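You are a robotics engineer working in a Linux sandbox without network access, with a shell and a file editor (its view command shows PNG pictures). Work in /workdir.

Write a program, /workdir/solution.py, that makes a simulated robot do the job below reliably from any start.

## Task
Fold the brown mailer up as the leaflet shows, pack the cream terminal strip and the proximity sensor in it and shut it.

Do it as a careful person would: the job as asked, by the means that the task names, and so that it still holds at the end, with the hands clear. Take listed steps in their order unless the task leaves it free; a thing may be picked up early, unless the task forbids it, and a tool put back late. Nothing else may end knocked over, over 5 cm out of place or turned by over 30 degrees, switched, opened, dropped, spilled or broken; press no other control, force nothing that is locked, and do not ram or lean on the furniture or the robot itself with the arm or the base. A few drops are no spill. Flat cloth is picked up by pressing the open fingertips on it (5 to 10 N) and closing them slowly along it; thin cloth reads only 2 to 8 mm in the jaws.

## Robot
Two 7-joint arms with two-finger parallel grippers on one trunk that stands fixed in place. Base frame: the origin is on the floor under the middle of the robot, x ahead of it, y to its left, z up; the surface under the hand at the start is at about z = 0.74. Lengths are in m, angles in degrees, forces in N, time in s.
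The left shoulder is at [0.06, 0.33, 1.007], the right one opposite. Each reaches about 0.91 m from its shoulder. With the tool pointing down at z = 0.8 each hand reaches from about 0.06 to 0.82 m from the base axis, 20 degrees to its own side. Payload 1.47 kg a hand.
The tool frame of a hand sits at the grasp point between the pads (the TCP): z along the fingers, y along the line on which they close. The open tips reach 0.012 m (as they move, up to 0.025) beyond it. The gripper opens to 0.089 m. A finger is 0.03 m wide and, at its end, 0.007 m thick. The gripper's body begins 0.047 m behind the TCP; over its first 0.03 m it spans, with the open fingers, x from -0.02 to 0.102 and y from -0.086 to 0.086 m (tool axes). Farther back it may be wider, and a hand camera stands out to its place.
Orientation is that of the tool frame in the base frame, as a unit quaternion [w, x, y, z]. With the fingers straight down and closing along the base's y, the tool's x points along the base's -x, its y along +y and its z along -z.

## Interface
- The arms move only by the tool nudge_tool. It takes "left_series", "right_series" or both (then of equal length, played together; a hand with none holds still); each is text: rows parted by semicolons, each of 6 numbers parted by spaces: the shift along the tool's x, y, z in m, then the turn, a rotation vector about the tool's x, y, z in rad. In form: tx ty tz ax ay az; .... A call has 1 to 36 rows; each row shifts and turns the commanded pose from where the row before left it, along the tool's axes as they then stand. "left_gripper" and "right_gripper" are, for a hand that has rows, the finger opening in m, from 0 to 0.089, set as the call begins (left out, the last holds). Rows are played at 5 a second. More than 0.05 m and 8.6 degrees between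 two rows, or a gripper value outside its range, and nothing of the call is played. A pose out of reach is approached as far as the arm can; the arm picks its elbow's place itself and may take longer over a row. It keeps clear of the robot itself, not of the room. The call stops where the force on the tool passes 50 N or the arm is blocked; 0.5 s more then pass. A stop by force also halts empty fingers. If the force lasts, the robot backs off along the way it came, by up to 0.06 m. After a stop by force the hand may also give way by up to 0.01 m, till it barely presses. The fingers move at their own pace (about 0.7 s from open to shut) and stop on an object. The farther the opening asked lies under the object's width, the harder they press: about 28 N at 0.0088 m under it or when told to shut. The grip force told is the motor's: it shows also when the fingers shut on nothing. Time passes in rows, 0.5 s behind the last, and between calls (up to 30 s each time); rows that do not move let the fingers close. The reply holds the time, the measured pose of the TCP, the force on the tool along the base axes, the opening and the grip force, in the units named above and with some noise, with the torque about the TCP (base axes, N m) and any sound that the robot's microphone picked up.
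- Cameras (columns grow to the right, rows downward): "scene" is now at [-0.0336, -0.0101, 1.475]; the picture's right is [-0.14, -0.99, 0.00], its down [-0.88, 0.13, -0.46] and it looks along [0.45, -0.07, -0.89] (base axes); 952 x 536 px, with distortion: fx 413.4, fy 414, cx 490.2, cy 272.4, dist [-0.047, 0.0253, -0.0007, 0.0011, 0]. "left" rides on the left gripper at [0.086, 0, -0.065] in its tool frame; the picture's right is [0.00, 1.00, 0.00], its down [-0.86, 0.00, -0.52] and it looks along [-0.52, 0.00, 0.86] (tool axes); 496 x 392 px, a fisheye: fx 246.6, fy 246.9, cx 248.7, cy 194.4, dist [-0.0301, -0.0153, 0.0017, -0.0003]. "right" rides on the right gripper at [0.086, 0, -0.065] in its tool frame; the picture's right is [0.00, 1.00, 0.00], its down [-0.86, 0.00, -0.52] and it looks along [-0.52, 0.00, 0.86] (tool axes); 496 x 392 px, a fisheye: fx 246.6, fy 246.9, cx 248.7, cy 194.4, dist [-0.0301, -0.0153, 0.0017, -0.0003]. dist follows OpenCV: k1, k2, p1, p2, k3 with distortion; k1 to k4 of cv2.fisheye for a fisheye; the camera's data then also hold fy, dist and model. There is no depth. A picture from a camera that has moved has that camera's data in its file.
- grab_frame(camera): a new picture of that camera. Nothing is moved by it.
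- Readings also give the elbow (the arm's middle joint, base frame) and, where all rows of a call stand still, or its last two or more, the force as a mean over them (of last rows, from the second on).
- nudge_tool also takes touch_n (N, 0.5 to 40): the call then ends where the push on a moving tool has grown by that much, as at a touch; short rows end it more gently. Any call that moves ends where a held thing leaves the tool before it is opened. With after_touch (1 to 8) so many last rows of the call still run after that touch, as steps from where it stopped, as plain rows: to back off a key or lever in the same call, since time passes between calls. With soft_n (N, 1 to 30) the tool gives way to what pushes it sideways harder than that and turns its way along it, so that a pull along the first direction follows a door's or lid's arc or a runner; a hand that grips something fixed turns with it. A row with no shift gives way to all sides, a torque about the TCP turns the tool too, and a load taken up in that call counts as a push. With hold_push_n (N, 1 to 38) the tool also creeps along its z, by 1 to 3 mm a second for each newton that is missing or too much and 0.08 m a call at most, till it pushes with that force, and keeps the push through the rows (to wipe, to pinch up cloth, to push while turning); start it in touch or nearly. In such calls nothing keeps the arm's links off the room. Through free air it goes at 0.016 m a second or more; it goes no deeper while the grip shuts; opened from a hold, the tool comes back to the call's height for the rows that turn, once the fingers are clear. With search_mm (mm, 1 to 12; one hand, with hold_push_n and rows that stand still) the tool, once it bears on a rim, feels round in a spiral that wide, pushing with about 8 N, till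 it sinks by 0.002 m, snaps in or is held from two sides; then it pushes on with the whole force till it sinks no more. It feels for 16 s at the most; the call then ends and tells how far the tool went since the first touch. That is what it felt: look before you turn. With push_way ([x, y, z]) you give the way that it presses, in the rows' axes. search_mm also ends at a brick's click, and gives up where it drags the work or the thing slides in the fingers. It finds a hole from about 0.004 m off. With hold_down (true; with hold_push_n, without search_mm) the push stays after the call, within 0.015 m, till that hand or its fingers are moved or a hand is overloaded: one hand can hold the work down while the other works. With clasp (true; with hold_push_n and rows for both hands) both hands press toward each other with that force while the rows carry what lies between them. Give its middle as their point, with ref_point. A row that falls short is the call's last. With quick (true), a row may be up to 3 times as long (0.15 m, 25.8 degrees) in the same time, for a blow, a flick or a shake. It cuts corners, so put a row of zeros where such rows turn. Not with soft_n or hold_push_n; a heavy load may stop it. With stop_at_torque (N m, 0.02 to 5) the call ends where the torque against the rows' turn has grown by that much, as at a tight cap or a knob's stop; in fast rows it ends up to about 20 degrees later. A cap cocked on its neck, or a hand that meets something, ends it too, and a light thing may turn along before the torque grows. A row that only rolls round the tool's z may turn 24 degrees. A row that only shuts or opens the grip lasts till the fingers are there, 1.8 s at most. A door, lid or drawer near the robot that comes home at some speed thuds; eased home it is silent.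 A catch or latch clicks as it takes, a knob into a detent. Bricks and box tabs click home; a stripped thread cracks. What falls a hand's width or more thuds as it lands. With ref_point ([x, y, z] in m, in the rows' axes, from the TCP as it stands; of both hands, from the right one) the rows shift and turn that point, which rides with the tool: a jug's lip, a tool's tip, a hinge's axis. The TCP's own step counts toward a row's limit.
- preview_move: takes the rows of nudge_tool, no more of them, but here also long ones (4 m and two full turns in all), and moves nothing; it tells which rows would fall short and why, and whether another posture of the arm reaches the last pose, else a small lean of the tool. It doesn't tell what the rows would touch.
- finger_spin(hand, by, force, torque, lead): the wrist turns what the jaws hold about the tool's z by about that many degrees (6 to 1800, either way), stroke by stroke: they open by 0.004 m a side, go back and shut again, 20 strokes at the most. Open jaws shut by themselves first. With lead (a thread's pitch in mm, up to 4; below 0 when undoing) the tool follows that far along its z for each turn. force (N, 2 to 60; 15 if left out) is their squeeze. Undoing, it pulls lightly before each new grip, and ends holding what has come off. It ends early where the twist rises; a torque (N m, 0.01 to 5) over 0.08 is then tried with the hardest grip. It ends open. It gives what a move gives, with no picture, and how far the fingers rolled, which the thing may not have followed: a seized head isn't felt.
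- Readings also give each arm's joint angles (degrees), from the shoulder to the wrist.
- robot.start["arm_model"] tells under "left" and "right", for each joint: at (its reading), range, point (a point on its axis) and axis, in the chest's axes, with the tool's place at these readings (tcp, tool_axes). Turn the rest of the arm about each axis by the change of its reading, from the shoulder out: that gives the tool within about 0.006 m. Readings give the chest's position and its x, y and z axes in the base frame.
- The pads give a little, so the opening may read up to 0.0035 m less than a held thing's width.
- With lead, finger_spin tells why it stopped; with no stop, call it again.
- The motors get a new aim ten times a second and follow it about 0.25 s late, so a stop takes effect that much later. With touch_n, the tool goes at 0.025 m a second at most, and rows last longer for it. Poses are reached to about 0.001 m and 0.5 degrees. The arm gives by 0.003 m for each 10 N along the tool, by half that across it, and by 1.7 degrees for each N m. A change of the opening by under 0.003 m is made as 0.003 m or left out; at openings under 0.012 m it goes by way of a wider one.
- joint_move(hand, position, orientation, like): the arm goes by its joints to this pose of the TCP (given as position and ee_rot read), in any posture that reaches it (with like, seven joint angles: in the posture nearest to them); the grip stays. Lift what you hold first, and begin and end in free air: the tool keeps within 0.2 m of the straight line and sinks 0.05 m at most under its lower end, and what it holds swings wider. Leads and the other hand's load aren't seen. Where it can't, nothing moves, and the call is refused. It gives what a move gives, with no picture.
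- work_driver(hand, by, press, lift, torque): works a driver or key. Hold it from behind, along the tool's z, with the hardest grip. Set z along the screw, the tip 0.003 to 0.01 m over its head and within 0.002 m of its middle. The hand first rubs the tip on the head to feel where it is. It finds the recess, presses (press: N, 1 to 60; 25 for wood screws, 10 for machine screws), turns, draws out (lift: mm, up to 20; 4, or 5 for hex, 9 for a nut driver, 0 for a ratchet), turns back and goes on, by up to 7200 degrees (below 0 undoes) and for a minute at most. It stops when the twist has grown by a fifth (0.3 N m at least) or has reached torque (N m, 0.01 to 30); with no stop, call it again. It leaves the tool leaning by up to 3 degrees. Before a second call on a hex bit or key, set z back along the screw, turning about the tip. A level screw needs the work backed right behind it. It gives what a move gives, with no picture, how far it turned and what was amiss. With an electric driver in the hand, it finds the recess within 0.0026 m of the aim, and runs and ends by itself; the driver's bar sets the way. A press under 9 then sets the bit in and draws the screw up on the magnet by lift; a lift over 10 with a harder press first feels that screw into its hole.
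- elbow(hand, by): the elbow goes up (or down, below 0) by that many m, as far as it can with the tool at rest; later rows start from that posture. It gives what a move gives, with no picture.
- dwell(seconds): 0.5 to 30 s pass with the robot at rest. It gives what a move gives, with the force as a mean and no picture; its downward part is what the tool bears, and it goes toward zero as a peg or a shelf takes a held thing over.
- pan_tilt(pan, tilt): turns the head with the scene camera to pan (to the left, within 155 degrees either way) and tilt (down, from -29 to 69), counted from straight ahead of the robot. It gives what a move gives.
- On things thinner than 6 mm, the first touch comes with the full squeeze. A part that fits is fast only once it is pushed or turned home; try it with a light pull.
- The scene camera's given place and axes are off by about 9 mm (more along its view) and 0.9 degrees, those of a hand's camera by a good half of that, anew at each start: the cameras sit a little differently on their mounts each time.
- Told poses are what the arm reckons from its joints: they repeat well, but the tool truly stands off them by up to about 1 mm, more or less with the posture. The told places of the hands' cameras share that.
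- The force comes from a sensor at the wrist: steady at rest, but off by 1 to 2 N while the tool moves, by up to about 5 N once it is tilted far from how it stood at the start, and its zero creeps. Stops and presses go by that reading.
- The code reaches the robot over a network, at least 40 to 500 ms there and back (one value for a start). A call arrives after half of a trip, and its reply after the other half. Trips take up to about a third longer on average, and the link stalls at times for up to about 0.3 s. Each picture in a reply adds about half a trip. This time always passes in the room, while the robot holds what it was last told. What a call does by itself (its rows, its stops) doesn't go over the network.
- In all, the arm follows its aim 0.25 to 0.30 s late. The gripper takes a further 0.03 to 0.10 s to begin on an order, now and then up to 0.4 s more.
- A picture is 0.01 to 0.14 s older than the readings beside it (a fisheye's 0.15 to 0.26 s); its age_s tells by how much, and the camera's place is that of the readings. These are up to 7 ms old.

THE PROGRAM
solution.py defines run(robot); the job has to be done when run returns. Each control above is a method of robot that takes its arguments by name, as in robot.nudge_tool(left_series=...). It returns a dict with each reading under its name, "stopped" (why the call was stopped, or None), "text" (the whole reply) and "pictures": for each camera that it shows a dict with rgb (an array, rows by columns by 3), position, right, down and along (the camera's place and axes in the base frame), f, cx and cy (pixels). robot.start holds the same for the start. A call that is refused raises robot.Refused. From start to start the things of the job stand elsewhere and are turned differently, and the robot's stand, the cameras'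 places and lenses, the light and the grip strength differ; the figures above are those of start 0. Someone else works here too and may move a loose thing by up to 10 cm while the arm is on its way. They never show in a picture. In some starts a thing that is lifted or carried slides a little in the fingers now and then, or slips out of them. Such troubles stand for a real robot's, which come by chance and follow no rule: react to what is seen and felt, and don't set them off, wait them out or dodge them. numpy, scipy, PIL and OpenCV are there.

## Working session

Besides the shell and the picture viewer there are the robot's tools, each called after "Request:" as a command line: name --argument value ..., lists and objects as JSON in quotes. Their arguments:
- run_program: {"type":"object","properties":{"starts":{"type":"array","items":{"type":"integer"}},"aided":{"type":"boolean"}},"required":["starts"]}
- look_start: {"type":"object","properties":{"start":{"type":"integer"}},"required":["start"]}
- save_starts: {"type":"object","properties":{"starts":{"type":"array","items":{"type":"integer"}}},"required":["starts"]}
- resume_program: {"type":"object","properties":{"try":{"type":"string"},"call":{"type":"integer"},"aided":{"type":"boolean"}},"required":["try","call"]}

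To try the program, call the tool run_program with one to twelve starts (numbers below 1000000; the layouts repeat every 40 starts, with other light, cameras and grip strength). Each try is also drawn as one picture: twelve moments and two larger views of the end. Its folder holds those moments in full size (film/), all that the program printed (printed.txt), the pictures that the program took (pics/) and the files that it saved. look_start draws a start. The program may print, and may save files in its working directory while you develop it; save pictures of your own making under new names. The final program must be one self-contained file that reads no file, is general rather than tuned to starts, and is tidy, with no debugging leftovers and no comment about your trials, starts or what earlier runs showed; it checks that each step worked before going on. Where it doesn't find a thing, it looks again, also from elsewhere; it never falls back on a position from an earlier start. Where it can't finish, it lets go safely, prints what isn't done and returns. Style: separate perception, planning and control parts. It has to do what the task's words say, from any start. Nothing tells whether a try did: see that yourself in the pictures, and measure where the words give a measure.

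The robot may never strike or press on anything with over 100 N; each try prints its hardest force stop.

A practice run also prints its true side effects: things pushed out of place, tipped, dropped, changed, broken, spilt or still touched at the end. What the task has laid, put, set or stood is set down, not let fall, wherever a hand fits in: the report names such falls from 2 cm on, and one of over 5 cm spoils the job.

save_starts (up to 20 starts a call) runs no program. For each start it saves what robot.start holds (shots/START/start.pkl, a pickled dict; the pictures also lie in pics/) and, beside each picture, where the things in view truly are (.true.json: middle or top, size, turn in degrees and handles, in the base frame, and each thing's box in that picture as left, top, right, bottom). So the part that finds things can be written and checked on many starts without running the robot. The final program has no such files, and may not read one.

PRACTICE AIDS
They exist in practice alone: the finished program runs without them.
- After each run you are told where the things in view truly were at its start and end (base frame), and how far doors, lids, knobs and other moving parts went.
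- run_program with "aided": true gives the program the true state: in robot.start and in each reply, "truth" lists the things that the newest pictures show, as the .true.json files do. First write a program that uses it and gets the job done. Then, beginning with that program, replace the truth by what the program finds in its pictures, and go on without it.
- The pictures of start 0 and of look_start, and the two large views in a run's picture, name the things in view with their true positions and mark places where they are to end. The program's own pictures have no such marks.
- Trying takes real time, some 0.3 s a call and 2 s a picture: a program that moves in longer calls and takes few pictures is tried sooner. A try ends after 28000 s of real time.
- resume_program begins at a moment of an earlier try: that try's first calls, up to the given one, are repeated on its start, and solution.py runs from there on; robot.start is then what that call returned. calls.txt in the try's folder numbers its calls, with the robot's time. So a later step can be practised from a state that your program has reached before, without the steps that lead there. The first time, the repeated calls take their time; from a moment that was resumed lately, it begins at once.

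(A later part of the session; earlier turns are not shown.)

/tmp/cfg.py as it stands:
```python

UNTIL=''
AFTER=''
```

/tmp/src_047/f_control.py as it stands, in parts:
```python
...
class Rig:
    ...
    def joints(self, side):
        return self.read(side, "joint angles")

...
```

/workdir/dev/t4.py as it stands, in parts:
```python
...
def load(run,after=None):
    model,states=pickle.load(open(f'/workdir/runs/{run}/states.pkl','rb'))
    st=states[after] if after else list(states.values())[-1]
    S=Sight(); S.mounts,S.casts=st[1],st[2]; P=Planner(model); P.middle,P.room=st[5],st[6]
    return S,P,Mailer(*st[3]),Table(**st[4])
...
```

Request:
run_program --starts '[44,45,47,49,50,51,52,54]' --aided true

```text
start 44: the program ran to its end; ended at 1017 s after 400 calls; force stops 0; side effects: none; picture: runs/049_start44/film.png
truly, at the start (base frame, m): brown mailer middle [0.568, -0.058, 0.741], turned -89.0 degrees; cream terminal strip middle [0.608, 0.336, 0.748], turned -148.0 degrees; brown mailer inside top [0.572, -0.058, 0.743], turned -89.0 degrees; proximity sensor middle [0.62, -0.351, 0.752], turned -97.0 degrees; brown mailer right inner wall middle [0.573, -0.253, 0.741], turned to 0.0 degrees (shut 90.0, open 0.0); brown mailer right wall top middle [0.572, -0.218, 0.741], turned to 0.0 degrees (shut 90.0, open 0.0); brown mailer right outer wall middle [0.571, -0.183, 0.741], turned to -0.0 degrees (shut 90.0, open 0.0); brown mailer right front ear middle [0.485, -0.175, 0.741], turned to -0.0 degrees (shut 90.0, open 0.0); folded grey t-shirt middle [0.653, 0.731, 0.769], turned -89.0 degrees; brown mailer right back ear middle [0.658, -0.171, 0.741], turned to 0.0 degrees (shut 90.0, open 0.0); folded grey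 t-shirt middle [0.659, 0.738, 0.75], turned -91.0 degrees; brown mailer front wall middle [0.481, -0.061, 0.741], turned to 0.0 degrees (shut 90.0, open 0.0); brown mailer right lid wing middle [0.746, -0.159, 0.741], turned to 0.0 degrees (shut 90.0, open 0.0); yellow cloth middle [0.766, -0.479, 0.757], its own corners [[0.867, -0.454, 0.748], [0.846, -0.534, 0.741], [0.714, -0.515, 0.741], [0.717, -0.379, 0.741]], 29% lying open; brown mailer back wall middle [0.656, -0.056, 0.741], turned to -0.0 degrees (shut 90.0, open 0.0); brown mailer lid middle [0.743, -0.054, 0.741], turned to -0.0 degrees (shut 90.0, open 0.0)
truly, at the end (base frame, m): brown mailer left wall top middle [0.493, 0.091, 0.805], turned to 84.7 degrees (shut 90.0, open 0.0); brown mailer right wall top middle [0.502, -0.09, 0.805], turned to 84.4 degrees (shut 90.0, open 0.0); brown mailer left outer wall middle [0.493, 0.094, 0.773], turned to 89.6 degrees (shut 90.0, open 0.0); brown mailer left inner wall middle [0.493, 0.087, 0.774], turned to 94.6 degrees (shut 90.0, open 0.0); brown mailer right outer wall middle [0.502, -0.093, 0.773], turned to 89.6 degrees (shut 90.0, open 0.0); brown mailer right inner wall middle [0.502, -0.086, 0.774], turned to 94.9 degrees (shut 90.0, open 0.0); brown mailer lid middle [0.498, 0.001, 0.802], turned to 91.4 degrees (shut 90.0, open 0.0)
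truly, parts that move: brown mailer right inner wall turns from 90 (shut) to 0 (open) degrees: 0 at the start, 0 to 109.4 on the way, 94.9 at the end; brown mailer right wall top turns from 90 (shut) to 0 (open) degrees: 0 at the start, 0 to 98.3 on the way, 84.4 at the end; brown mailer right outer wall turns from 90 (shut) to 0 (open) degrees: -0 at the start, -0 to 90.4 on the way, 89.6 at the end; brown mailer right front ear turns from 90 (shut) to 0 (open) degrees: -0 at the start, -9.8 to 142.7 on the way, 89.5 at the end; brown mailer right back ear turns from 90 (shut) to 0 (open) degrees: 0 at the start, -4.7 to 130.5 on the way, 89.5 at the end; brown mailer front wall turns from 90 (shut) to 0 (open) degrees: 0 at the start, 0 to 141.1 on the way, 89.4 at the end; brown mailer right lid wing turns from 90 (shut) to 0 (open) degrees: 0 at the start, 0 to 172 on the way, 103.2 at the end; brown mailer back wall turns from 90 (shut) to 0 (open) degrees: -0 at the start, -0 to 137.8 on the way, 91 at the end
The mailer is folded, packed and shut.

start 45: the program ran to its end; ended at 925 s after 372 calls; force stops 0; side effects: none; picture: runs/049_start45/film.png
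truly, at the start (base frame, m): brown mailer middle [0.374, -0.154, 0.741], turned -83.0 degrees; cream terminal strip middle [0.373, 0.235, 0.748], turned 81.0 degrees; brown mailer inside top [0.378, -0.154, 0.743], turned -83.0 degrees; proximity sensor middle [0.35, -0.442, 0.752], turned -86.0 degrees; brown mailer left back ear middle [0.446, -0.03, 0.741], turned to 0.0 degrees (shut 90.0, open 0.0); brown mailer right inner wall middle [0.396, -0.347, 0.741], turned to 0.0 degrees (shut 90.0, open 0.0); brown mailer left lid wing middle [0.535, -0.029, 0.741], turned to 0.0 degrees (shut 90.0, open 0.0); brown mailer right wall top middle [0.392, -0.313, 0.741], turned to 0.0 degrees (shut 90.0, open 0.0); brown mailer left inner wall middle [0.351, 0.039, 0.741], turned to 0.0 degrees (shut 90.0, open 0.0); brown mailer left wall top middle [0.355, 0.005, 0.741], turned to 0.0 degrees (shut 90.0, open 0.0); brown mailer left outer wall middle [0.359, -0.03, 0.741], turned to -0.0 degrees (shut 90.0, open 0.0); brown mailer right back ear middle [0.473, -0.258, 0.741], turned to 0.0 degrees (shut 90.0, open 0.0); brown mailer right outer wall middle [0.388, -0.278, 0.741], turned to -0.0 degrees (shut 90.0, open 0.0); brown mailer right lid wing middle [0.56, -0.238, 0.741], turned to 0.0 degrees (shut 90.0, open 0.0); brown mailer back wall middle [0.461, -0.144, 0.741], turned to -0.0 degrees (shut 90.0, open 0.0); yellow cloth middle [0.516, -0.58, 0.757], its own corners [[0.617, -0.554, 0.748], [0.596, -0.635, 0.741], [0.464, -0.615, 0.741], [0.467, -0.479, 0.741]], 29% lying open
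truly, at the end (base frame, m): grey t-shirt middle [0.557, 0.367, 0.784], its own corners (two of the hem, then the upper outer ends) [[0.566, 0.273, 0.744], [0.538, 0.377, 0.742], [0.686, 0.286, 0.752], [0.498, 0.298, 0.741]], the middle of its top edge [0.59, 0.477, 0.744], 12% lying open; brown mailer left wall top middle [0.446, 0.033, 0.805], turned to 87.9 degrees (shut 90.0, open 0.0); yellow cloth middle [0.516, -0.58, 0.757], its own corners [[0.617, -0.554, 0.748], [0.596, -0.635, 0.741], [0.464, -0.615, 0.741], [0.467, -0.479, 0.741]], 29% lying open; brown mailer right wall top middle [0.438, -0.148, 0.805], turned to 86.2 degrees (shut 90.0, open 0.0); brown mailer left outer wall middle [0.446, 0.036, 0.773], turned to 89.6 degrees (shut 90.0, open 0.0); brown mailer right outer wall middle [0.438, -0.151, 0.773], turned to 89.6 degrees (shut 90.0, open 0.0); brown mailer left inner wall middle [0.446, 0.029, 0.774], turned to 91.5 degrees (shut 90.0, open 0.0); brown mailer right inner wall middle [0.438, -0.144, 0.774], turned to 93.1 degrees (shut 90.0, open 0.0); brown mailer lid middle [0.443, -0.058, 0.802], turned to 91.5 degrees (shut 90.0, open 0.0); folded grey t-shirt middle [0.404, 0.631, 0.769], turned -89.0 degrees; brown mailer front wall middle [0.385, -0.055, 0.773], turned to 89.4 degrees (shut 90.0, open 0.0)
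truly, parts that move: brown mailer left back ear turns from 90 (shut) to 0 (open) degrees: 0 at the start, -4.8 to 137.7 on the way, 89.5 at the end; brown mailer right inner wall turns from 90 (shut) to 0 (open) degrees: 0 at the start, 0 to 107.4 on the way, 93.1 at the end; brown mailer left lid wing turns from 90 (shut) to 0 (open) degrees: 0 at the start, 0 to 172 on the way, 103.2 at the end; brown mailer right wall top turns from 90 (shut) to 0 (open) degrees: 0 at the start, 0 to 99.5 on the way, 86.2 at the end; brown mailer left inner wall turns from 90 (shut) to 0 (open) degrees: 0 at the start, 0 to 107.2 on the way, 91.5 at the end; brown mailer left wall top turns from 90 (shut) to 0 (open) degrees: 0 at the start, 0 to 98.9 on the way, 87.9 at the end; brown mailer left outer wall turns from 90 (shut) to 0 (open) degrees: -0 at the start, -0 to 90.4 on the way, 89.6 at the end; brown mailer right back ear turns from 90 (shut) to 0 (open) degrees: 0 at the start, -4.8 to 137.3 on the way, 89.5 at the end
The mailer is folded, packed and shut.

start 47: the program ran to its end; ended at 897 s after 366 calls; force stops 0; side effects: none; picture: runs/049_start47/film.png
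truly, at the start (base frame, m): brown mailer middle [0.429, -0.163, 0.741], turned -93.0 degrees; cream terminal strip middle [0.403, 0.159, 0.748], turned -169.0 degrees; brown mailer inside top [0.433, -0.163, 0.743], turned -93.0 degrees; proximity sensor middle [0.395, -0.49, 0.752], turned -80.0 degrees; brown mailer right front ear middle [0.337, -0.274, 0.741], turned to -0.0 degrees (shut 90.0, open 0.0); brown mailer right outer wall middle [0.423, -0.288, 0.741], turned to -0.0 degrees (shut 90.0, open 0.0); brown mailer right wall top middle [0.421, -0.323, 0.741], turned to 0.0 degrees (shut 90.0, open 0.0); brown mailer right inner wall middle [0.42, -0.357, 0.741], turned to 0.0 degrees (shut 90.0, open 0.0); brown mailer front wall middle [0.342, -0.159, 0.741], turned to 0.0 degrees (shut 90.0, open 0.0); brown mailer right back ear middle [0.51, -0.282, 0.741], turned to 0.0 degrees (shut 90.0, open 0.0); brown mailer left wall top middle [0.437, -0.003, 0.741], turned to 0.0 degrees (shut 90.0, open 0.0); brown mailer left inner wall middle [0.439, 0.031, 0.741], turned to 0.0 degrees (shut 90.0, open 0.0); brown mailer left outer wall middle [0.435, -0.038, 0.741], turned to -0.0 degrees (shut 90.0, open 0.0); brown mailer left back ear middle [0.521, -0.052, 0.741], turned to 0.0 degrees (shut 90.0, open 0.0); brown mailer back wall middle [0.517, -0.167, 0.741], turned to -0.0 degrees (shut 90.0, open 0.0); brown mailer left front ear middle [0.348, -0.044, 0.741], turned to -0.0 degrees (shut 90.0, open 0.0)
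truly, at the end (base frame, m): grey t-shirt middle [0.607, 0.317, 0.784], its own corners (two of the hem, then the upper outer ends) [[0.616, 0.223, 0.744], [0.588, 0.328, 0.742], [0.736, 0.237, 0.752], [0.547, 0.248, 0.741]], the middle of its top edge [0.639, 0.428, 0.744], 12% lying open; brown mailer right wall top middle [0.43, -0.194, 0.805], turned to 81.1 degrees (shut 90.0, open 0.0); brown mailer left wall top middle [0.455, -0.016, 0.805], turned to 86.3 degrees (shut 90.0, open 0.0); yellow cloth middle [0.566, -0.629, 0.757], its own corners [[0.667, -0.604, 0.748], [0.647, -0.684, 0.741], [0.514, -0.665, 0.741], [0.517, -0.529, 0.741]], 29% lying open; brown mailer right outer wall middle [0.429, -0.198, 0.773], turned to 89.6 degrees (shut 90.0, open 0.0); brown mailer right inner wall middle [0.43, -0.191, 0.775], turned to 98.2 degrees (shut 90.0, open 0.0); brown mailer left outer wall middle [0.456, -0.012, 0.773], turned to 89.6 degrees (shut 90.0, open 0.0); brown mailer left inner wall middle [0.455, -0.02, 0.774], turned to 93.0 degrees (shut 90.0, open 0.0); folded grey t-shirt middle [0.453, 0.581, 0.769], turned -89.0 degrees; brown mailer lid middle [0.443, -0.105, 0.802], turned to 91.4 degrees (shut 90.0, open 0.0)
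truly, parts that move: brown mailer right front ear turns from 90 (shut) to 0 (open) degrees: -0 at the start, -12.1 to 142.8 on the way, 89.5 at the end; brown mailer right outer wall turns from 90 (shut) to 0 (open) degrees: -0 at the start, -0 to 90.4 on the way, 89.6 at the end; brown mailer right wall top turns from 90 (shut) to 0 (open) degrees: 0 at the start, 0 to 99.6 on the way, 81.1 at the end; brown mailer right inner wall turns from 90 (shut) to 0 (open) degrees: 0 at the start, 0 to 107.8 on the way, 98.2 at the end; brown mailer front wall turns from 90 (shut) to 0 (open) degrees: 0 at the start, 0 to 142.2 on the way, 89.4 at the end; brown mailer right back ear turns from 90 (shut) to 0 (open) degrees: 0 at the start, -3.9 to 136.4 on the way, 89.5 at the end; brown mailer left wall top turns from 90 (shut) to 0 (open) degrees: 0 at the start, 0 to 98.8 on the way, 86.3 at the end; brown mailer left inner wall turns from 90 (shut) to 0 (open) degrees: 0 at the start, 0 to 108.4 on the way, 93 at the end
The mailer is folded, packed and shut.

start 49: the program ran to its end; ended at 919 s after 350 calls; force stops 0; side effects: none; picture: runs/049_start49/film.png
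truly, at the start (base frame, m): brown mailer middle [0.347, -0.18, 0.741], turned -106.0 degrees; cream terminal strip middle [0.372, 0.151, 0.748], turned -88.0 degrees; brown mailer inside top [0.351, -0.181, 0.743], turned -106.0 degrees; proximity sensor middle [0.363, -0.47, 0.752], turned -68.0 degrees; brown mailer left inner wall middle [0.4, 0.007, 0.741], turned to 0.0 degrees (shut 90.0, open 0.0); brown mailer left wall top middle [0.391, -0.026, 0.741], turned to 0.0 degrees (shut 90.0, open 0.0); brown mailer left back ear middle [0.462, -0.093, 0.741], turned to 0.0 degrees (shut 90.0, open 0.0); brown mailer left outer wall middle [0.381, -0.059, 0.741], turned to -0.0 degrees (shut 90.0, open 0.0); brown mailer left lid wing middle [0.544, -0.126, 0.741], turned to 0.0 degrees (shut 90.0, open 0.0); brown mailer left front ear middle [0.295, -0.045, 0.741], turned to -0.0 degrees (shut 90.0, open 0.0); brown mailer back wall middle [0.432, -0.204, 0.741], turned to -0.0 degrees (shut 90.0, open 0.0); brown mailer lid middle [0.515, -0.228, 0.741], turned to -0.0 degrees (shut 90.0, open 0.0); yellow cloth middle [0.516, -0.63, 0.757], its own corners [[0.617, -0.604, 0.748], [0.596, -0.685, 0.741], [0.464, -0.665, 0.741], [0.467, -0.529, 0.741]], 29% lying open; mailer leaflet middle [0.768, -0.072, 0.873], turned -96.0 degrees; brown mailer front wall middle [0.263, -0.155, 0.741], turned to 0.0 degrees (shut 90.0, open 0.0); brown mailer right inner wall middle [0.294, -0.366, 0.741], turned to 0.0 degrees (shut 90.0, open 0.0)
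truly, at the end (base frame, m): brown mailer middle [0.408, -0.146, 0.741], turned -98.0 degrees; cream terminal strip middle [0.413, -0.122, 0.751], turned 172.0 degrees; brown mailer inside top [0.412, -0.146, 0.743], turned -98.0 degrees; proximity sensor middle [0.406, -0.172, 0.755], turned -7.0 degrees; yellow cloth middle [0.516, -0.63, 0.757], its own corners [[0.617, -0.604, 0.748], [0.596, -0.685, 0.741], [0.464, -0.665, 0.741], [0.467, -0.529, 0.741]], 29% lying open; grey t-shirt middle [0.557, 0.317, 0.784], its own corners (two of the hem, then the upper outer ends) [[0.566, 0.223, 0.744], [0.538, 0.327, 0.742], [0.686, 0.236, 0.752], [0.498, 0.248, 0.741]], the middle of its top edge [0.59, 0.427, 0.744], 12% lying open; brown mailer left lid wing middle [0.425, -0.071, 0.84], turned to 103.3 degrees (shut 90.0, open 0.0); brown mailer left wall top middle [0.42, -0.056, 0.805], turned to 85.3 degrees (shut 90.0, open 0.0); brown mailer right lid wing middle [0.405, -0.223, 0.84], turned to 103.3 degrees (shut 90.0, open 0.0); brown mailer right wall top middle [0.396, -0.235, 0.805], turned to 82.1 degrees (shut 90.0, open 0.0); brown mailer left outer wall middle [0.42, -0.053, 0.773], turned to 89.6 degrees (shut 90.0, open 0.0); brown mailer tuck flap middle [0.38, -0.142, 0.892], turned to 72.7 degrees (shut 90.0, open 0.0); brown mailer left inner wall middle [0.419, -0.06, 0.774], turned to 94.0 degrees (shut 90.0, open 0.0); brown mailer right outer wall middle [0.395, -0.238, 0.773], turned to 89.6 degrees (shut 90.0, open 0.0); brown mailer right inner wall middle [0.396, -0.231, 0.774], turned to 97.2 degrees (shut 90.0, open 0.0); brown mailer lid middle [0.435, -0.149, 0.852], turned to 29.5 degrees (shut 90.0, open 0.0)
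truly, parts that move: brown mailer left inner wall turns from 90 (shut) to 0 (open) degrees: 0 at the start, 0 to 110.4 on the way, 94 at the end; brown mailer left wall top turns from 90 (shut) to 0 (open) degrees: 0 at the start, 0 to 99.1 on the way, 85.3 at the end; brown mailer left back ear turns from 90 (shut) to 0 (open) degrees: 0 at the start, -4.5 to 134 on the way, 89.5 at the end; brown mailer left outer wall turns from 90 (shut) to 0 (open) degrees: -0 at the start, -0 to 90.4 on the way, 89.6 at the end; brown mailer left lid wing turns from 90 (shut) to 0 (open) degrees: 0 at the start, 0 to 172 on the way, 103.3 at the end; brown mailer left front ear turns from 90 (shut) to 0 (open) degrees: -0 at the start, -12.9 to 146.4 on the way, 89.5 at the end; brown mailer back wall turns from 90 (shut) to 0 (open) degrees: -0 at the start, -0 to 137.7 on the way, 91.2 at the end; brown mailer lid turns from 90 (shut) to 0 (open) degrees: -0 at the start, -1.6 to 52.1 on the way, 29.5 at the end
Stopped: the right hand was held up: the pose is out of reach. Not done: shut the lid.

start 50: the program ran to its end; ended at 899 s after 369 calls; force stops 0; side effects: none; picture: runs/049_start50/film.png
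truly, at the start (base frame, m): brown mailer middle [0.419, -0.051, 0.741], turned -62.0 degrees; cream terminal strip middle [0.44, 0.3, 0.748], turned -123.0 degrees; brown mailer inside top [0.422, -0.05, 0.743], turned -62.0 degrees; proximity sensor middle [0.447, -0.41, 0.752], turned -116.0 degrees; brown mailer left wall top middle [0.345, 0.09, 0.741], turned to 0.0 degrees (shut 90.0, open 0.0); brown mailer left outer wall middle [0.361, 0.059, 0.741], turned to -0.0 degrees (shut 90.0, open 0.0); brown mailer left inner wall middle [0.329, 0.121, 0.741], turned to 0.0 degrees (shut 90.0, open 0.0); brown mailer left back ear middle [0.442, 0.091, 0.741], turned to 0.0 degrees (shut 90.0, open 0.0); brown mailer right front ear middle [0.395, -0.193, 0.741], turned to -0.0 degrees (shut 90.0, open 0.0); brown mailer left front ear middle [0.289, 0.01, 0.741], turned to -0.0 degrees (shut 90.0, open 0.0); brown mailer right inner wall middle [0.509, -0.223, 0.741], turned to 0.0 degrees (shut 90.0, open 0.0); brown mailer right wall top middle [0.493, -0.193, 0.741], turned to 0.0 degrees (shut 90.0, open 0.0); brown mailer left lid wing middle [0.525, 0.123, 0.741], turned to 0.0 degrees (shut 90.0, open 0.0); brown mailer right outer wall middle [0.477, -0.162, 0.741], turned to -0.0 degrees (shut 90.0, open 0.0); brown mailer back wall middle [0.497, -0.011, 0.741], turned to -0.0 degrees (shut 90.0, open 0.0); brown mailer front wall middle [0.341, -0.092, 0.741], turned to 0.0 degrees (shut 90.0, open 0.0)
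truly, at the end (base frame, m): brown mailer right wall top middle [0.46, -0.078, 0.805], turned to 87.4 degrees (shut 90.0, open 0.0); brown mailer left wall top middle [0.456, 0.103, 0.805], turned to 85.4 degrees (shut 90.0, open 0.0); grey t-shirt middle [0.657, 0.417, 0.784], its own corners (two of the hem, then the upper outer ends) [[0.666, 0.323, 0.744], [0.638, 0.428, 0.742], [0.786, 0.337, 0.752], [0.597, 0.348, 0.741]], the middle of its top edge [0.689, 0.528, 0.744], 12% lying open; brown mailer right outer wall middle [0.46, -0.081, 0.773], turned to 89.6 degrees (shut 90.0, open 0.0); brown mailer left outer wall middle [0.455, 0.106, 0.773], turned to 89.6 degrees (shut 90.0, open 0.0); brown mailer right inner wall middle [0.46, -0.074, 0.774], turned to 91.9 degrees (shut 90.0, open 0.0); brown mailer left inner wall middle [0.456, 0.099, 0.774], turned to 93.9 degrees (shut 90.0, open 0.0); brown mailer left lid wing middle [0.457, 0.089, 0.78], turned to 103.2 degrees (shut 90.0, open 0.0); yellow cloth middle [0.616, -0.529, 0.757], its own corners [[0.717, -0.504, 0.748], [0.697, -0.584, 0.741], [0.564, -0.565, 0.741], [0.567, -0.429, 0.741]], 29% lying open; brown mailer lid middle [0.458, 0.013, 0.802], turned to 91.5 degrees (shut 90.0, open 0.0); folded grey t-shirt middle [0.503, 0.681, 0.769], turned -89.0 degrees
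truly, parts that move: brown mailer left wall top turns from 90 (shut) to 0 (open) degrees: 0 at the start, 0 to 99.4 on the way, 85.4 at the end; brown mailer left outer wall turns from 90 (shut) to 0 (open) degrees: -0 at the start, -0 to 90.4 on the way, 89.6 at the end; brown mailer left inner wall turns from 90 (shut) to 0 (open) degrees: 0 at the start, 0 to 108.9 on the way, 93.9 at the end; brown mailer left back ear turns from 90 (shut) to 0 (open) degrees: 0 at the start, -4.9 to 138.7 on the way, 89.5 at the end; brown mailer right front ear turns from 90 (shut) to 0 (open) degrees: -0 at the start, -12.6 to 150.7 on the way, 89.5 at the end; brown mailer left front ear turns from 90 (shut) to 0 (open) degrees: -0 at the start, -12.6 to 143 on the way, 89.5 at the end; brown mailer right inner wall turns from 90 (shut) to 0 (open) degrees: 0 at the start, 0 to 108.3 on the way, 91.9 at the end; brown mailer right wall top turns from 90 (shut) to 0 (open) degrees: 0 at the start, 0 to 99.2 on the way, 87.4 at the end
The mailer is folded, packed and shut.

start 51: the program ran to its end; ended at 890 s after 368 calls; force stops 0; side effects: none; picture: runs/049_start51/film.png
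truly, at the start (base frame, m): brown mailer middle [0.305, 0.019, 0.741], turned -95.0 degrees; cream terminal strip middle [0.341, 0.329, 0.748], turned 51.0 degrees; brown mailer inside top [0.309, 0.018, 0.743], turned -95.0 degrees; proximity sensor middle [0.355, -0.285, 0.752], turned -76.0 degrees; brown mailer left back ear middle [0.402, 0.126, 0.741], turned to 0.0 degrees (shut 90.0, open 0.0); brown mailer left inner wall middle [0.322, 0.212, 0.741], turned to 0.0 degrees (shut 90.0, open 0.0); brown mailer left wall top middle [0.319, 0.178, 0.741], turned to 0.0 degrees (shut 90.0, open 0.0); brown mailer left lid wing middle [0.489, 0.109, 0.741], turned to 0.0 degrees (shut 90.0, open 0.0); brown mailer left outer wall middle [0.316, 0.143, 0.741], turned to -0.0 degrees (shut 90.0, open 0.0); brown mailer right back ear middle [0.382, -0.103, 0.741], turned to 0.0 degrees (shut 90.0, open 0.0); brown mailer right outer wall middle [0.295, -0.106, 0.741], turned to -0.0 degrees (shut 90.0, open 0.0); brown mailer right lid wing middle [0.47, -0.101, 0.741], turned to 0.0 degrees (shut 90.0, open 0.0); brown mailer right wall top middle [0.292, -0.14, 0.741], turned to 0.0 degrees (shut 90.0, open 0.0); brown mailer back wall middle [0.393, 0.011, 0.741], turned to -0.0 degrees (shut 90.0, open 0.0); brown mailer right inner wall middle [0.289, -0.175, 0.741], turned to 0.0 degrees (shut 90.0, open 0.0); brown mailer lid middle [0.479, 0.004, 0.741], turned to -0.0 degrees (shut 90.0, open 0.0)
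truly, at the end (base frame, m): yellow cloth middle [0.516, -0.43, 0.757], its own corners [[0.617, -0.404, 0.748], [0.596, -0.485, 0.741], [0.464, -0.465, 0.741], [0.467, -0.329, 0.741]], 29% lying open; grey t-shirt middle [0.557, 0.517, 0.784], its own corners (two of the hem, then the upper outer ends) [[0.566, 0.423, 0.744], [0.538, 0.527, 0.742], [0.686, 0.436, 0.752], [0.498, 0.448, 0.741]], the middle of its top edge [0.59, 0.627, 0.744], 12% lying open; brown mailer left wall top middle [0.405, 0.123, 0.805], turned to 86.4 degrees (shut 90.0, open 0.0); brown mailer right wall top middle [0.406, -0.057, 0.805], turned to 88.7 degrees (shut 90.0, open 0.0); brown mailer left outer wall middle [0.405, 0.127, 0.773], turned to 89.6 degrees (shut 90.0, open 0.0); brown mailer left inner wall middle [0.405, 0.12, 0.774], turned to 92.9 degrees (shut 90.0, open 0.0); brown mailer right outer wall middle [0.406, -0.06, 0.773], turned to 89.6 degrees (shut 90.0, open 0.0); brown mailer right inner wall middle [0.406, -0.053, 0.774], turned to 90.6 degrees (shut 90.0, open 0.0); brown mailer lid middle [0.406, 0.033, 0.802], turned to 91.4 degrees (shut 90.0, open 0.0)
truly, parts that move: brown mailer left back ear turns from 90 (shut) to 0 (open) degrees: 0 at the start, -5 to 137.3 on the way, 89.5 at the end; brown mailer left inner wall turns from 90 (shut) to 0 (open) degrees: 0 at the start, 0 to 109.6 on the way, 92.9 at the end; brown mailer left wall top turns from 90 (shut) to 0 (open) degrees: 0 at the start, 0 to 99.6 on the way, 86.4 at the end; brown mailer left lid wing turns from 90 (shut) to 0 (open) degrees: 0 at the start, -6.9 to 172 on the way, 103.2 at the end; brown mailer left outer wall turns from 90 (shut) to 0 (open) degrees: -0 at the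 start, -0 to 90.4 on the way, 89.6 at the end; brown mailer right back ear turns from 90 (shut) to 0 (open) degrees: 0 at the start, -5 to 135 on the way, 89.5 at the end; brown mailer right outer wall turns from 90 (shut) to 0 (open) degrees: -0 at the start, -0 to 90.4 on the way, 89.6 at the end; brown mailer right lid wing turns from 90 (shut) to 0 (open) degrees: 0 at the start, 0 to 172 on the way, 103.2 at the end
The mailer is folded, packed and shut.

start 52: the program ran to its end; ended at 926 s after 367 calls; force stops 0; side effects: none; picture: runs/049_start52/film.png
truly, at the start (base frame, m): brown mailer middle [0.48, -0.134, 0.741], turned -112.0 degrees; cream terminal strip middle [0.434, 0.256, 0.748], turned 53.0 degrees; brown mailer inside top [0.484, -0.136, 0.743], turned -112.0 degrees; proximity sensor middle [0.437, -0.441, 0.752], turned -106.0 degrees; brown mailer left front ear middle [0.443, 0.005, 0.741], turned to -0.0 degrees (shut 90.0, open 0.0); brown mailer left wall top middle [0.54, 0.014, 0.741], turned to 0.0 degrees (shut 90.0, open 0.0); brown mailer left outer wall middle [0.527, -0.019, 0.741], turned to -0.0 degrees (shut 90.0, open 0.0); brown mailer left inner wall middle [0.553, 0.046, 0.741], turned to 0.0 degrees (shut 90.0, open 0.0); brown mailer right inner wall middle [0.407, -0.314, 0.741], turned to 0.0 degrees (shut 90.0, open 0.0); brown mailer right back ear middle [0.517, -0.274, 0.741], turned to 0.0 degrees (shut 90.0, open 0.0); brown mailer right wall top middle [0.42, -0.283, 0.741], turned to 0.0 degrees (shut 90.0, open 0.0); brown mailer front wall middle [0.399, -0.102, 0.741], turned to 0.0 degrees (shut 90.0, open 0.0); brown mailer right lid wing middle [0.603, -0.298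, 0.741], turned to 0.0 degrees (shut 90.0, open 0.0); yellow cloth middle [0.616, -0.58, 0.757], its own corners [[0.717, -0.554, 0.748], [0.696, -0.635, 0.741], [0.564, -0.615, 0.741], [0.567, -0.479, 0.741]], 29% lying open; brown mailer left back ear middle [0.603, -0.06, 0.741], turned to 0.0 degrees (shut 90.0, open 0.0); brown mailer right outer wall middle [0.433, -0.25, 0.741], turned to -0.0 degrees (shut 90.0, open 0.0)
truly, at the end (base frame, m): brown mailer right wall top middle [0.457, -0.12, 0.805], turned to 85.0 degrees (shut 90.0, open 0.0); brown mailer left wall top middle [0.47, 0.06, 0.805], turned to 85.4 degrees (shut 90.0, open 0.0); grey t-shirt middle [0.657, 0.367, 0.784], its own corners (two of the hem, then the upper outer ends) [[0.666, 0.273, 0.744], [0.638, 0.377, 0.742], [0.786, 0.286, 0.752], [0.598, 0.298, 0.741]], the middle of its top edge [0.69, 0.477, 0.744], 12% lying open; brown mailer right outer wall middle [0.457, -0.124, 0.773], turned to 89.6 degrees (shut 90.0, open 0.0); brown mailer right inner wall middle [0.457, -0.116, 0.774], turned to 94.3 degrees (shut 90.0, open 0.0); brown mailer left outer wall middle [0.471, 0.063, 0.773], turned to 89.6 degrees (shut 90.0, open 0.0); brown mailer left inner wall middle [0.47, 0.056, 0.774], turned to 93.9 degrees (shut 90.0, open 0.0); yellow cloth middle [0.616, -0.58, 0.757], its own corners [[0.717, -0.554, 0.748], [0.696, -0.635, 0.741], [0.564, -0.615, 0.741], [0.567, -0.479, 0.741]], 29% lying open; brown mailer lid middle [0.464, -0.03, 0.802], turned to 91.5 degrees (shut 90.0, open 0.0); folded grey t-shirt middle [0.504, 0.631, 0.769], turned -89.0 degrees; brown mailer front wall middle [0.407, -0.026, 0.773], turned to 89.4 degrees (shut 90.0, open 0.0)
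truly, parts that move: brown mailer left front ear turns from 90 (shut) to 0 (open) degrees: -0 at the start, -13.1 to 146.5 on the way, 89.5 at the end; brown mailer left wall top turns from 90 (shut) to 0 (open) degrees: 0 at the start, 0 to 99.1 on the way, 85.4 at the end; brown mailer left outer wall turns from 90 (shut) to 0 (open) degrees: -0 at the start, -0 to 90.4 on the way, 89.6 at the end; brown mailer left inner wall turns from 90 (shut) to 0 (open) degrees: 0 at the start, 0 to 108.7 on the way, 93.9 at the end; brown mailer right inner wall turns from 90 (shut) to 0 (open) degrees: 0 at the start, 0 to 109.2 on the way, 94.3 at the end; brown mailer right back ear turns from 90 (shut) to 0 (open) degrees: 0 at the start, -4.2 to 135.1 on the way, 89.5 at the end; brown mailer right wall top turns from 90 (shut) to 0 (open) degrees: 0 at the start, 0 to 99.5 on the way, 85 at the end; brown mailer front wall turns from 90 (shut) to 0 (open) degrees: 0 at the start, 0 to 142.7 on the way, 89.4 at the end
The mailer is folded, packed and shut.

start 54: the program ran to its end; ended at 1013 s after 367 calls; force stops 0; side effects: none; picture: runs/049_start54/film.png
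truly, at the start (base frame, m): brown mailer middle [0.487, -0.086, 0.741], turned -79.0 degrees; cream terminal strip middle [0.451, 0.294, 0.748], turned 0.0 degrees; brown mailer inside top [0.491, -0.086, 0.743], turned -79.0 degrees; proximity sensor middle [0.467, -0.406, 0.752], turned -77.0 degrees; brown mailer left inner wall middle [0.451, 0.104, 0.741], turned to 0.0 degrees (shut 90.0, open 0.0); brown mailer left wall top middle [0.457, 0.071, 0.741], turned to 0.0 degrees (shut 90.0, open 0.0); brown mailer left outer wall middle [0.464, 0.036, 0.741], turned to -0.0 degrees (shut 90.0, open 0.0); brown mailer left front ear middle [0.381, 0.011, 0.741], turned to -0.0 degrees (shut 90.0, open 0.0); brown mailer left back ear middle [0.551, 0.043, 0.741], turned to 0.0 degrees (shut 90.0, open 0.0); brown mailer right front ear middle [0.423, -0.215, 0.741], turned to -0.0 degrees (shut 90.0, open 0.0); brown mailer right wall top middle [0.517, -0.244, 0.741], turned to 0.0 degrees (shut 90.0, open 0.0); brown mailer right outer wall middle [0.51, -0.209, 0.741], turned to -0.0 degrees (shut 90.0, open 0.0); brown mailer right inner wall middle [0.523, -0.277, 0.741], turned to 0.0 degrees (shut 90.0, open 0.0); brown mailer front wall middle [0.401, -0.103, 0.741], turned to 0.0 degrees (shut 90.0, open 0.0); brown mailer left lid wing middle [0.639, 0.049, 0.741], turned to 0.0 degrees (shut 90.0, open 0.0); brown mailer back wall middle [0.574, -0.07, 0.741], turned to -0.0 degrees (shut 90.0, open 0.0)
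truly, at the end (base frame, m): brown mailer left wall top middle [0.452, 0.121, 0.805], turned to 88.5 degrees (shut 90.0, open 0.0); brown mailer right wall top middle [0.463, -0.059, 0.805], turned to 85.2 degrees (shut 90.0, open 0.0); grey t-shirt middle [0.657, 0.417, 0.784], its own corners (two of the hem, then the upper outer ends) [[0.666, 0.323, 0.744], [0.638, 0.428, 0.742], [0.786, 0.337, 0.752], [0.597, 0.348, 0.741]], the middle of its top edge [0.689, 0.528, 0.744], 12% lying open; brown mailer left outer wall middle [0.452, 0.124, 0.773], turned to 89.6 degrees (shut 90.0, open 0.0); brown mailer right outer wall middle [0.463, -0.063, 0.773], turned to 89.6 degrees (shut 90.0, open 0.0); brown mailer left inner wall middle [0.453, 0.117, 0.774], turned to 90.8 degrees (shut 90.0, open 0.0); brown mailer right inner wall middle [0.463, -0.056, 0.774], turned to 94.2 degrees (shut 90.0, open 0.0); yellow cloth middle [0.616, -0.529, 0.757], its own corners [[0.717, -0.504, 0.748], [0.697, -0.584, 0.741], [0.564, -0.565, 0.741], [0.567, -0.429, 0.741]], 29% lying open; folded grey t-shirt middle [0.503, 0.681, 0.769], turned -89.0 degrees; brown mailer lid middle [0.458, 0.031, 0.802], turned to 91.5 degrees (shut 90.0, open 0.0); folded grey t-shirt middle [0.509, 0.688, 0.75], turned -91.0 degrees
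truly, parts that move: brown mailer left inner wall turns from 90 (shut) to 0 (open) degrees: 0 at the start, 0 to 108.1 on the way, 90.8 at the end; brown mailer left wall top turns from 90 (shut) to 0 (open) degrees: 0 at the start, 0 to 99.6 on the way, 88.5 at the end; brown mailer left outer wall turns from 90 (shut) to 0 (open) degrees: -0 at the start, -0 to 90.4 on the way, 89.6 at the end; brown mailer left front ear turns from 90 (shut) to 0 (open) degrees: -0 at the start, -13.2 to 148.1 on the way, 89.5 at the end; brown mailer left back ear turns from 90 (shut) to 0 (open) degrees: 0 at the start, -4.1 to 138.2 on the way, 89.5 at the end; brown mailer right front ear turns from 90 (shut) to 0 (open) degrees: -0 at the start, -13.2 to 140.4 on the way, 89.5 at the end; brown mailer right wall top turns from 90 (shut) to 0 (open) degrees: 0 at the start, 0 to 98.4 on the way, 85.2 at the end; brown mailer right outer wall turns from 90 (shut) to 0 (open) degrees: -0 at the start, -0 to 90.4 on the way, 89.6 at the end
The mailer is folded, packed and shut.
```

```bash
cd /workdir; sed -n '/== shut/,$p' runs/049_start49/log.txt | dev/c 330; grep -c REACH runs/049_*/log.txt; python3 - <<'E'
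import pickle
J=pickle.load(open('/workdir/runs/049_start49/joints.pkl','rb'))
for n,s,q in J[-22:]: print(n,s,q)
E
```

```text
== shut ()
337 FIND 418.8 -147.6 -7.0 moved 0.5 err(0.8 -0.6 -0.0) ag 1.00 cpu 0.3 lid=0 T(418 -147 z0 y-7.0 t0)
 PLAN right way 0 cost 4.5 [-88. -20. 51. 112. 10. 89. 56.] cpu 0.3
338 887s swing r join p[ 11.2 -371.5 295.6] o23.8 f[ 0. -0.4 -0.3] T(418 -147 z0 y-7.0 t0) 
339 889s set_out r p[ 12.3 -371.3 297.2] o49.7 f[ 0.1 -0.4 -0.5] T(418 -147 z0 y-7.0 t0) 
340 894s tuck_in/approach r p[ 49.5 -25.5 196.6] o49.7 f[ 0.2 -0.6 -0.4] T(418 -147 z0 y-7.0 t0) 
341 898s tuck_in/bend r p[ 40.8 -24.7 147.4] o50.0 f[-0.4 0.5 2. ] T(418 -147 z0 y-7.0 t0) lid=1 tuck=113 
342 904s tuck_in/lower r p[-20. -25.1 94.5] o51.1 f[-1.9 0.4 3.1] T(419 -147 z0 y-7.0 t0) lid=51 tuck=115 
 REACH [ 27.2 14.4 9.7 132.8 81. 36.7 -41.1] [-30.5 -50.8 78.9 160.8 66. 29.7 88.9] ["right hand out of reach, approached as far as the arm can: row 24 (row 24: the arm would meet the robot's body; short by 0.003 m and 2.0 degrees)"]
343 905s give_up l p[-31. 87.8 63.2] o20.9 f[0.6 0.6 2.7] T(419 -147 z0 y-7.0 t0) 
344 906s give_up l p[-32.3 122.9 97.5] o20.2 f[-0.1 0.9 -0.1] T(419 -147 z0 y-7.0 t0) 
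345 909s withdraw l p[-31.9 122.9 252.2] o20.2 f[-0. 1. 0.1] T(420 -147 z0 y-7.0 t0) 
346 911s go_home l p[-63. 339.8 302.4] o20.2 f[-0. 1. 0.3] T(420 -147 z0 y-7.0 t0) 
347 912s give_up r p[-21.3 -25.6 96.6] o70.9 f[ 0.4 -0.6 0.8] T(421 -147 z0 y-7.0 t0) lid=44 tuck=73 strip(426 -123 z11 y173 t0) 
348 914s give_up r p[-44.7 -25. 141.3] o70.6 f[-0.2 -0. -0.6] T(408 -146 z0 y-8.0 t0) lid=31 strip(413 -122 z11 y172 t0) sensor(406 -172 z15 y-7 t0) 
349 916s withdraw r p[-43.9 -25.6 254. ] o70.6 f[-0.5 -0.1 -0.8] T(408 -146 z0 y-8.0 t0) 
350 919s go_home r p[ 99.7 -369.6 303.4] o70.6 f[-0.5 0.1 -0.8] T(408 -146 z0 y-8.0 t0) 
runs/049_start44/log.txt:0
runs/049_start45/log.txt:0
runs/049_start47/log.txt:0
runs/049_start49/log.txt:1
runs/049_start50/log.txt:0
runs/049_start51/log.txt:0
runs/049_start52/log.txt:0
runs/049_start54/log.txt:0
326 1 [9.0, -22.0, -15.0, 132.0, 39.0, 82.0, -20.0]
327 1 [9.0, -22.0, -15.0, 132.0, 39.0, 82.0, -20.0]
328 1 [28.0, 4.0, 9.0, 135.0, 73.0, 39.0, -28.0]
330 1 [28.0, 12.0, 9.0, 134.0, 78.0, 37.0, -38.0]
331 1 [28.0, 14.0, 10.0, 133.0, 80.0, 36.0, -40.0]
332 1 [27.0, 14.0, 10.0, 133.0, 81.0, 37.0, -41.0]
334 -1 [-37.0, 21.0, 19.0, 135.0, 70.0, 79.0, -154.0]
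335 -1 [-45.0, 22.0, 11.0, 126.0, 57.0, 91.0, -151.0]
336 -1 [-52.0, 7.0, 6.0, 118.0, 54.0, 113.0, -136.0]
338 -1 [-84.0, -19.0, 48.0, 112.0, 8.0, 89.0, 58.0]
339 -1 [-84.0, -18.0, 48.0, 112.0, 8.0, 89.0, 58.0]
340 -1 [-81.0, -30.0, 87.0, 113.0, 32.0, 82.0, 91.0]
341 -1 [-106.0, -36.0, 108.0, 105.0, 36.0, 93.0, 87.0]
342 -1 [-30.0, -51.0, 79.0, 161.0, 66.0, 30.0, 89.0]
343 1 [27.0, 15.0, 10.0, 133.0, 81.0, 36.0, -41.0]
344 1 [25.0, 7.0, 7.0, 137.0, 74.0, 41.0, -36.0]
345 1 [22.0, -11.0, 6.0, 132.0, 56.0, 54.0, -11.0]
346 1 [8.0, -22.0, -14.0, 131.0, 39.0, 83.0, -21.0]
347 -1 [-31.0, -50.0, 79.0, 161.0, 66.0, 29.0, 89.0]
348 -1 [-21.0, -61.0, 66.0, 162.0, 56.0, 42.0, 96.0]
349 -1 [-23.0, -67.0, 48.0, 151.0, 40.0, 61.0, 96.0]
350 -1 [-46.0, -25.0, 15.0, 134.0, 23.0, 48.0, 53.0]
```

View /workdir/runs/049_start49/film.png

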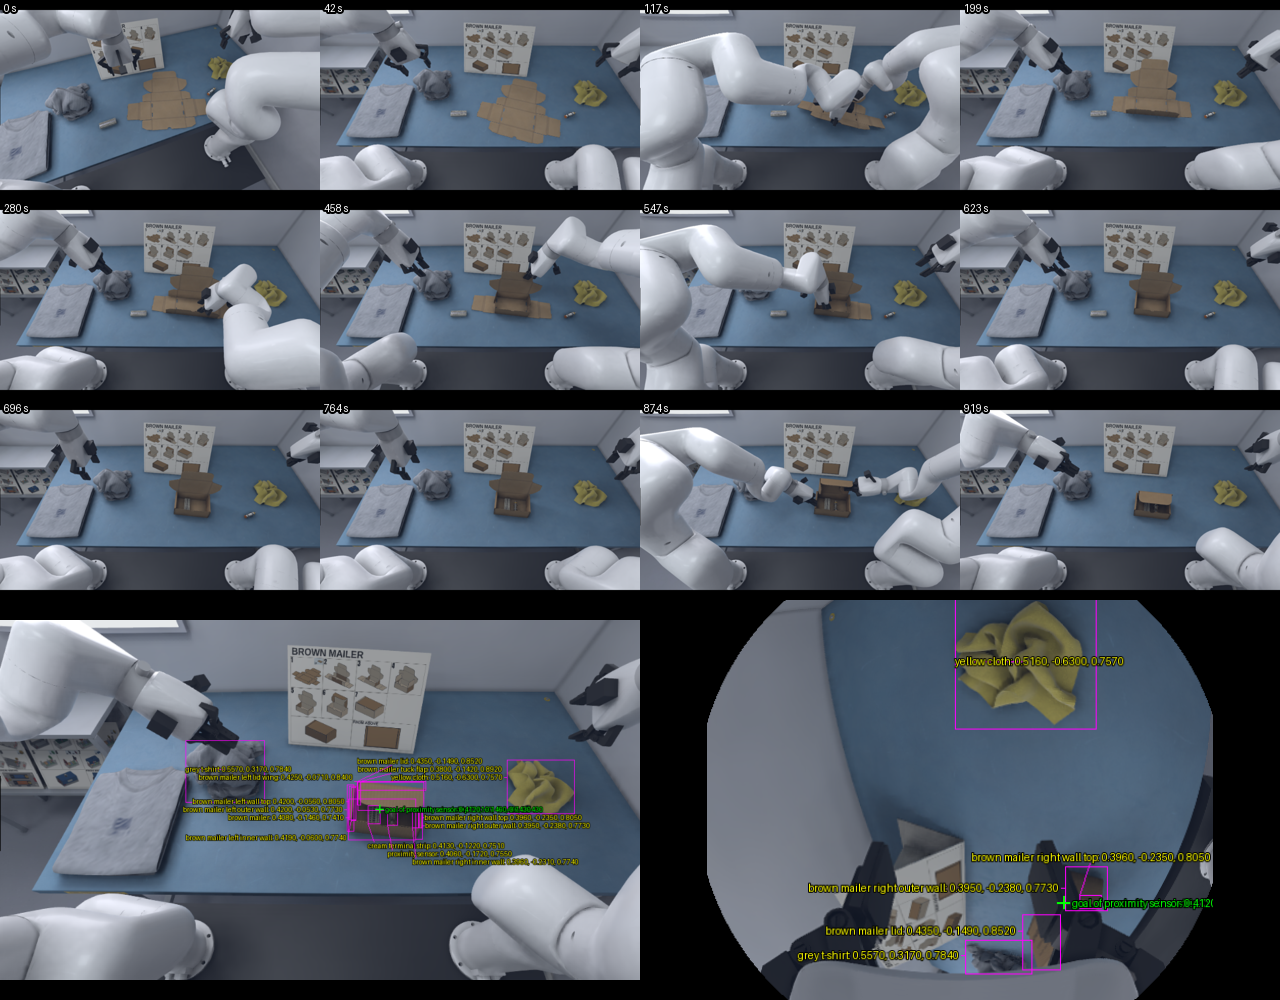

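```bash
cd /workdir; wc -l src/*.py; ls runs | tail -5; cat dev/b.sh
```

```text
  108 src/a_geometry.py
  104 src/b_mailer.py
  326 src/c_perception.py
  348 src/d_ways.py
  186 src/e_postures.py
  132 src/f_control.py
  593 src/g_job.py
 1797 total
049_start49
049_start50
049_start51
049_start52
049_start54
#!/bin/bash
# b.sh final | b.sh [until] [run after]
cd /workdir
if [ "$1" = final ]; then cat src/[a-z]_*.py > solution.py; else
python3 - "$@" <<'PY' > /tmp/cfg.py
import sys,pickle,base64
a=sys.argv[1:]+['']*3
print('\nUNTIL=%r\nAFTER=%r'%(a[0],a[2]))
if a[2]:
    model,st=pickle.load(open('runs/%s/states.pkl'%a[1],'rb'))
    print('STATE=%r'%base64.b64encode(pickle.dumps((model,st[a[2]])))); print('resume at call',st[a[2]][0],file=sys.stderr)
PY
cat src/[a-z]_*.py /tmp/cfg.py dev/hook.py > solution.py; fi
python3 -m py_compile solution.py
```

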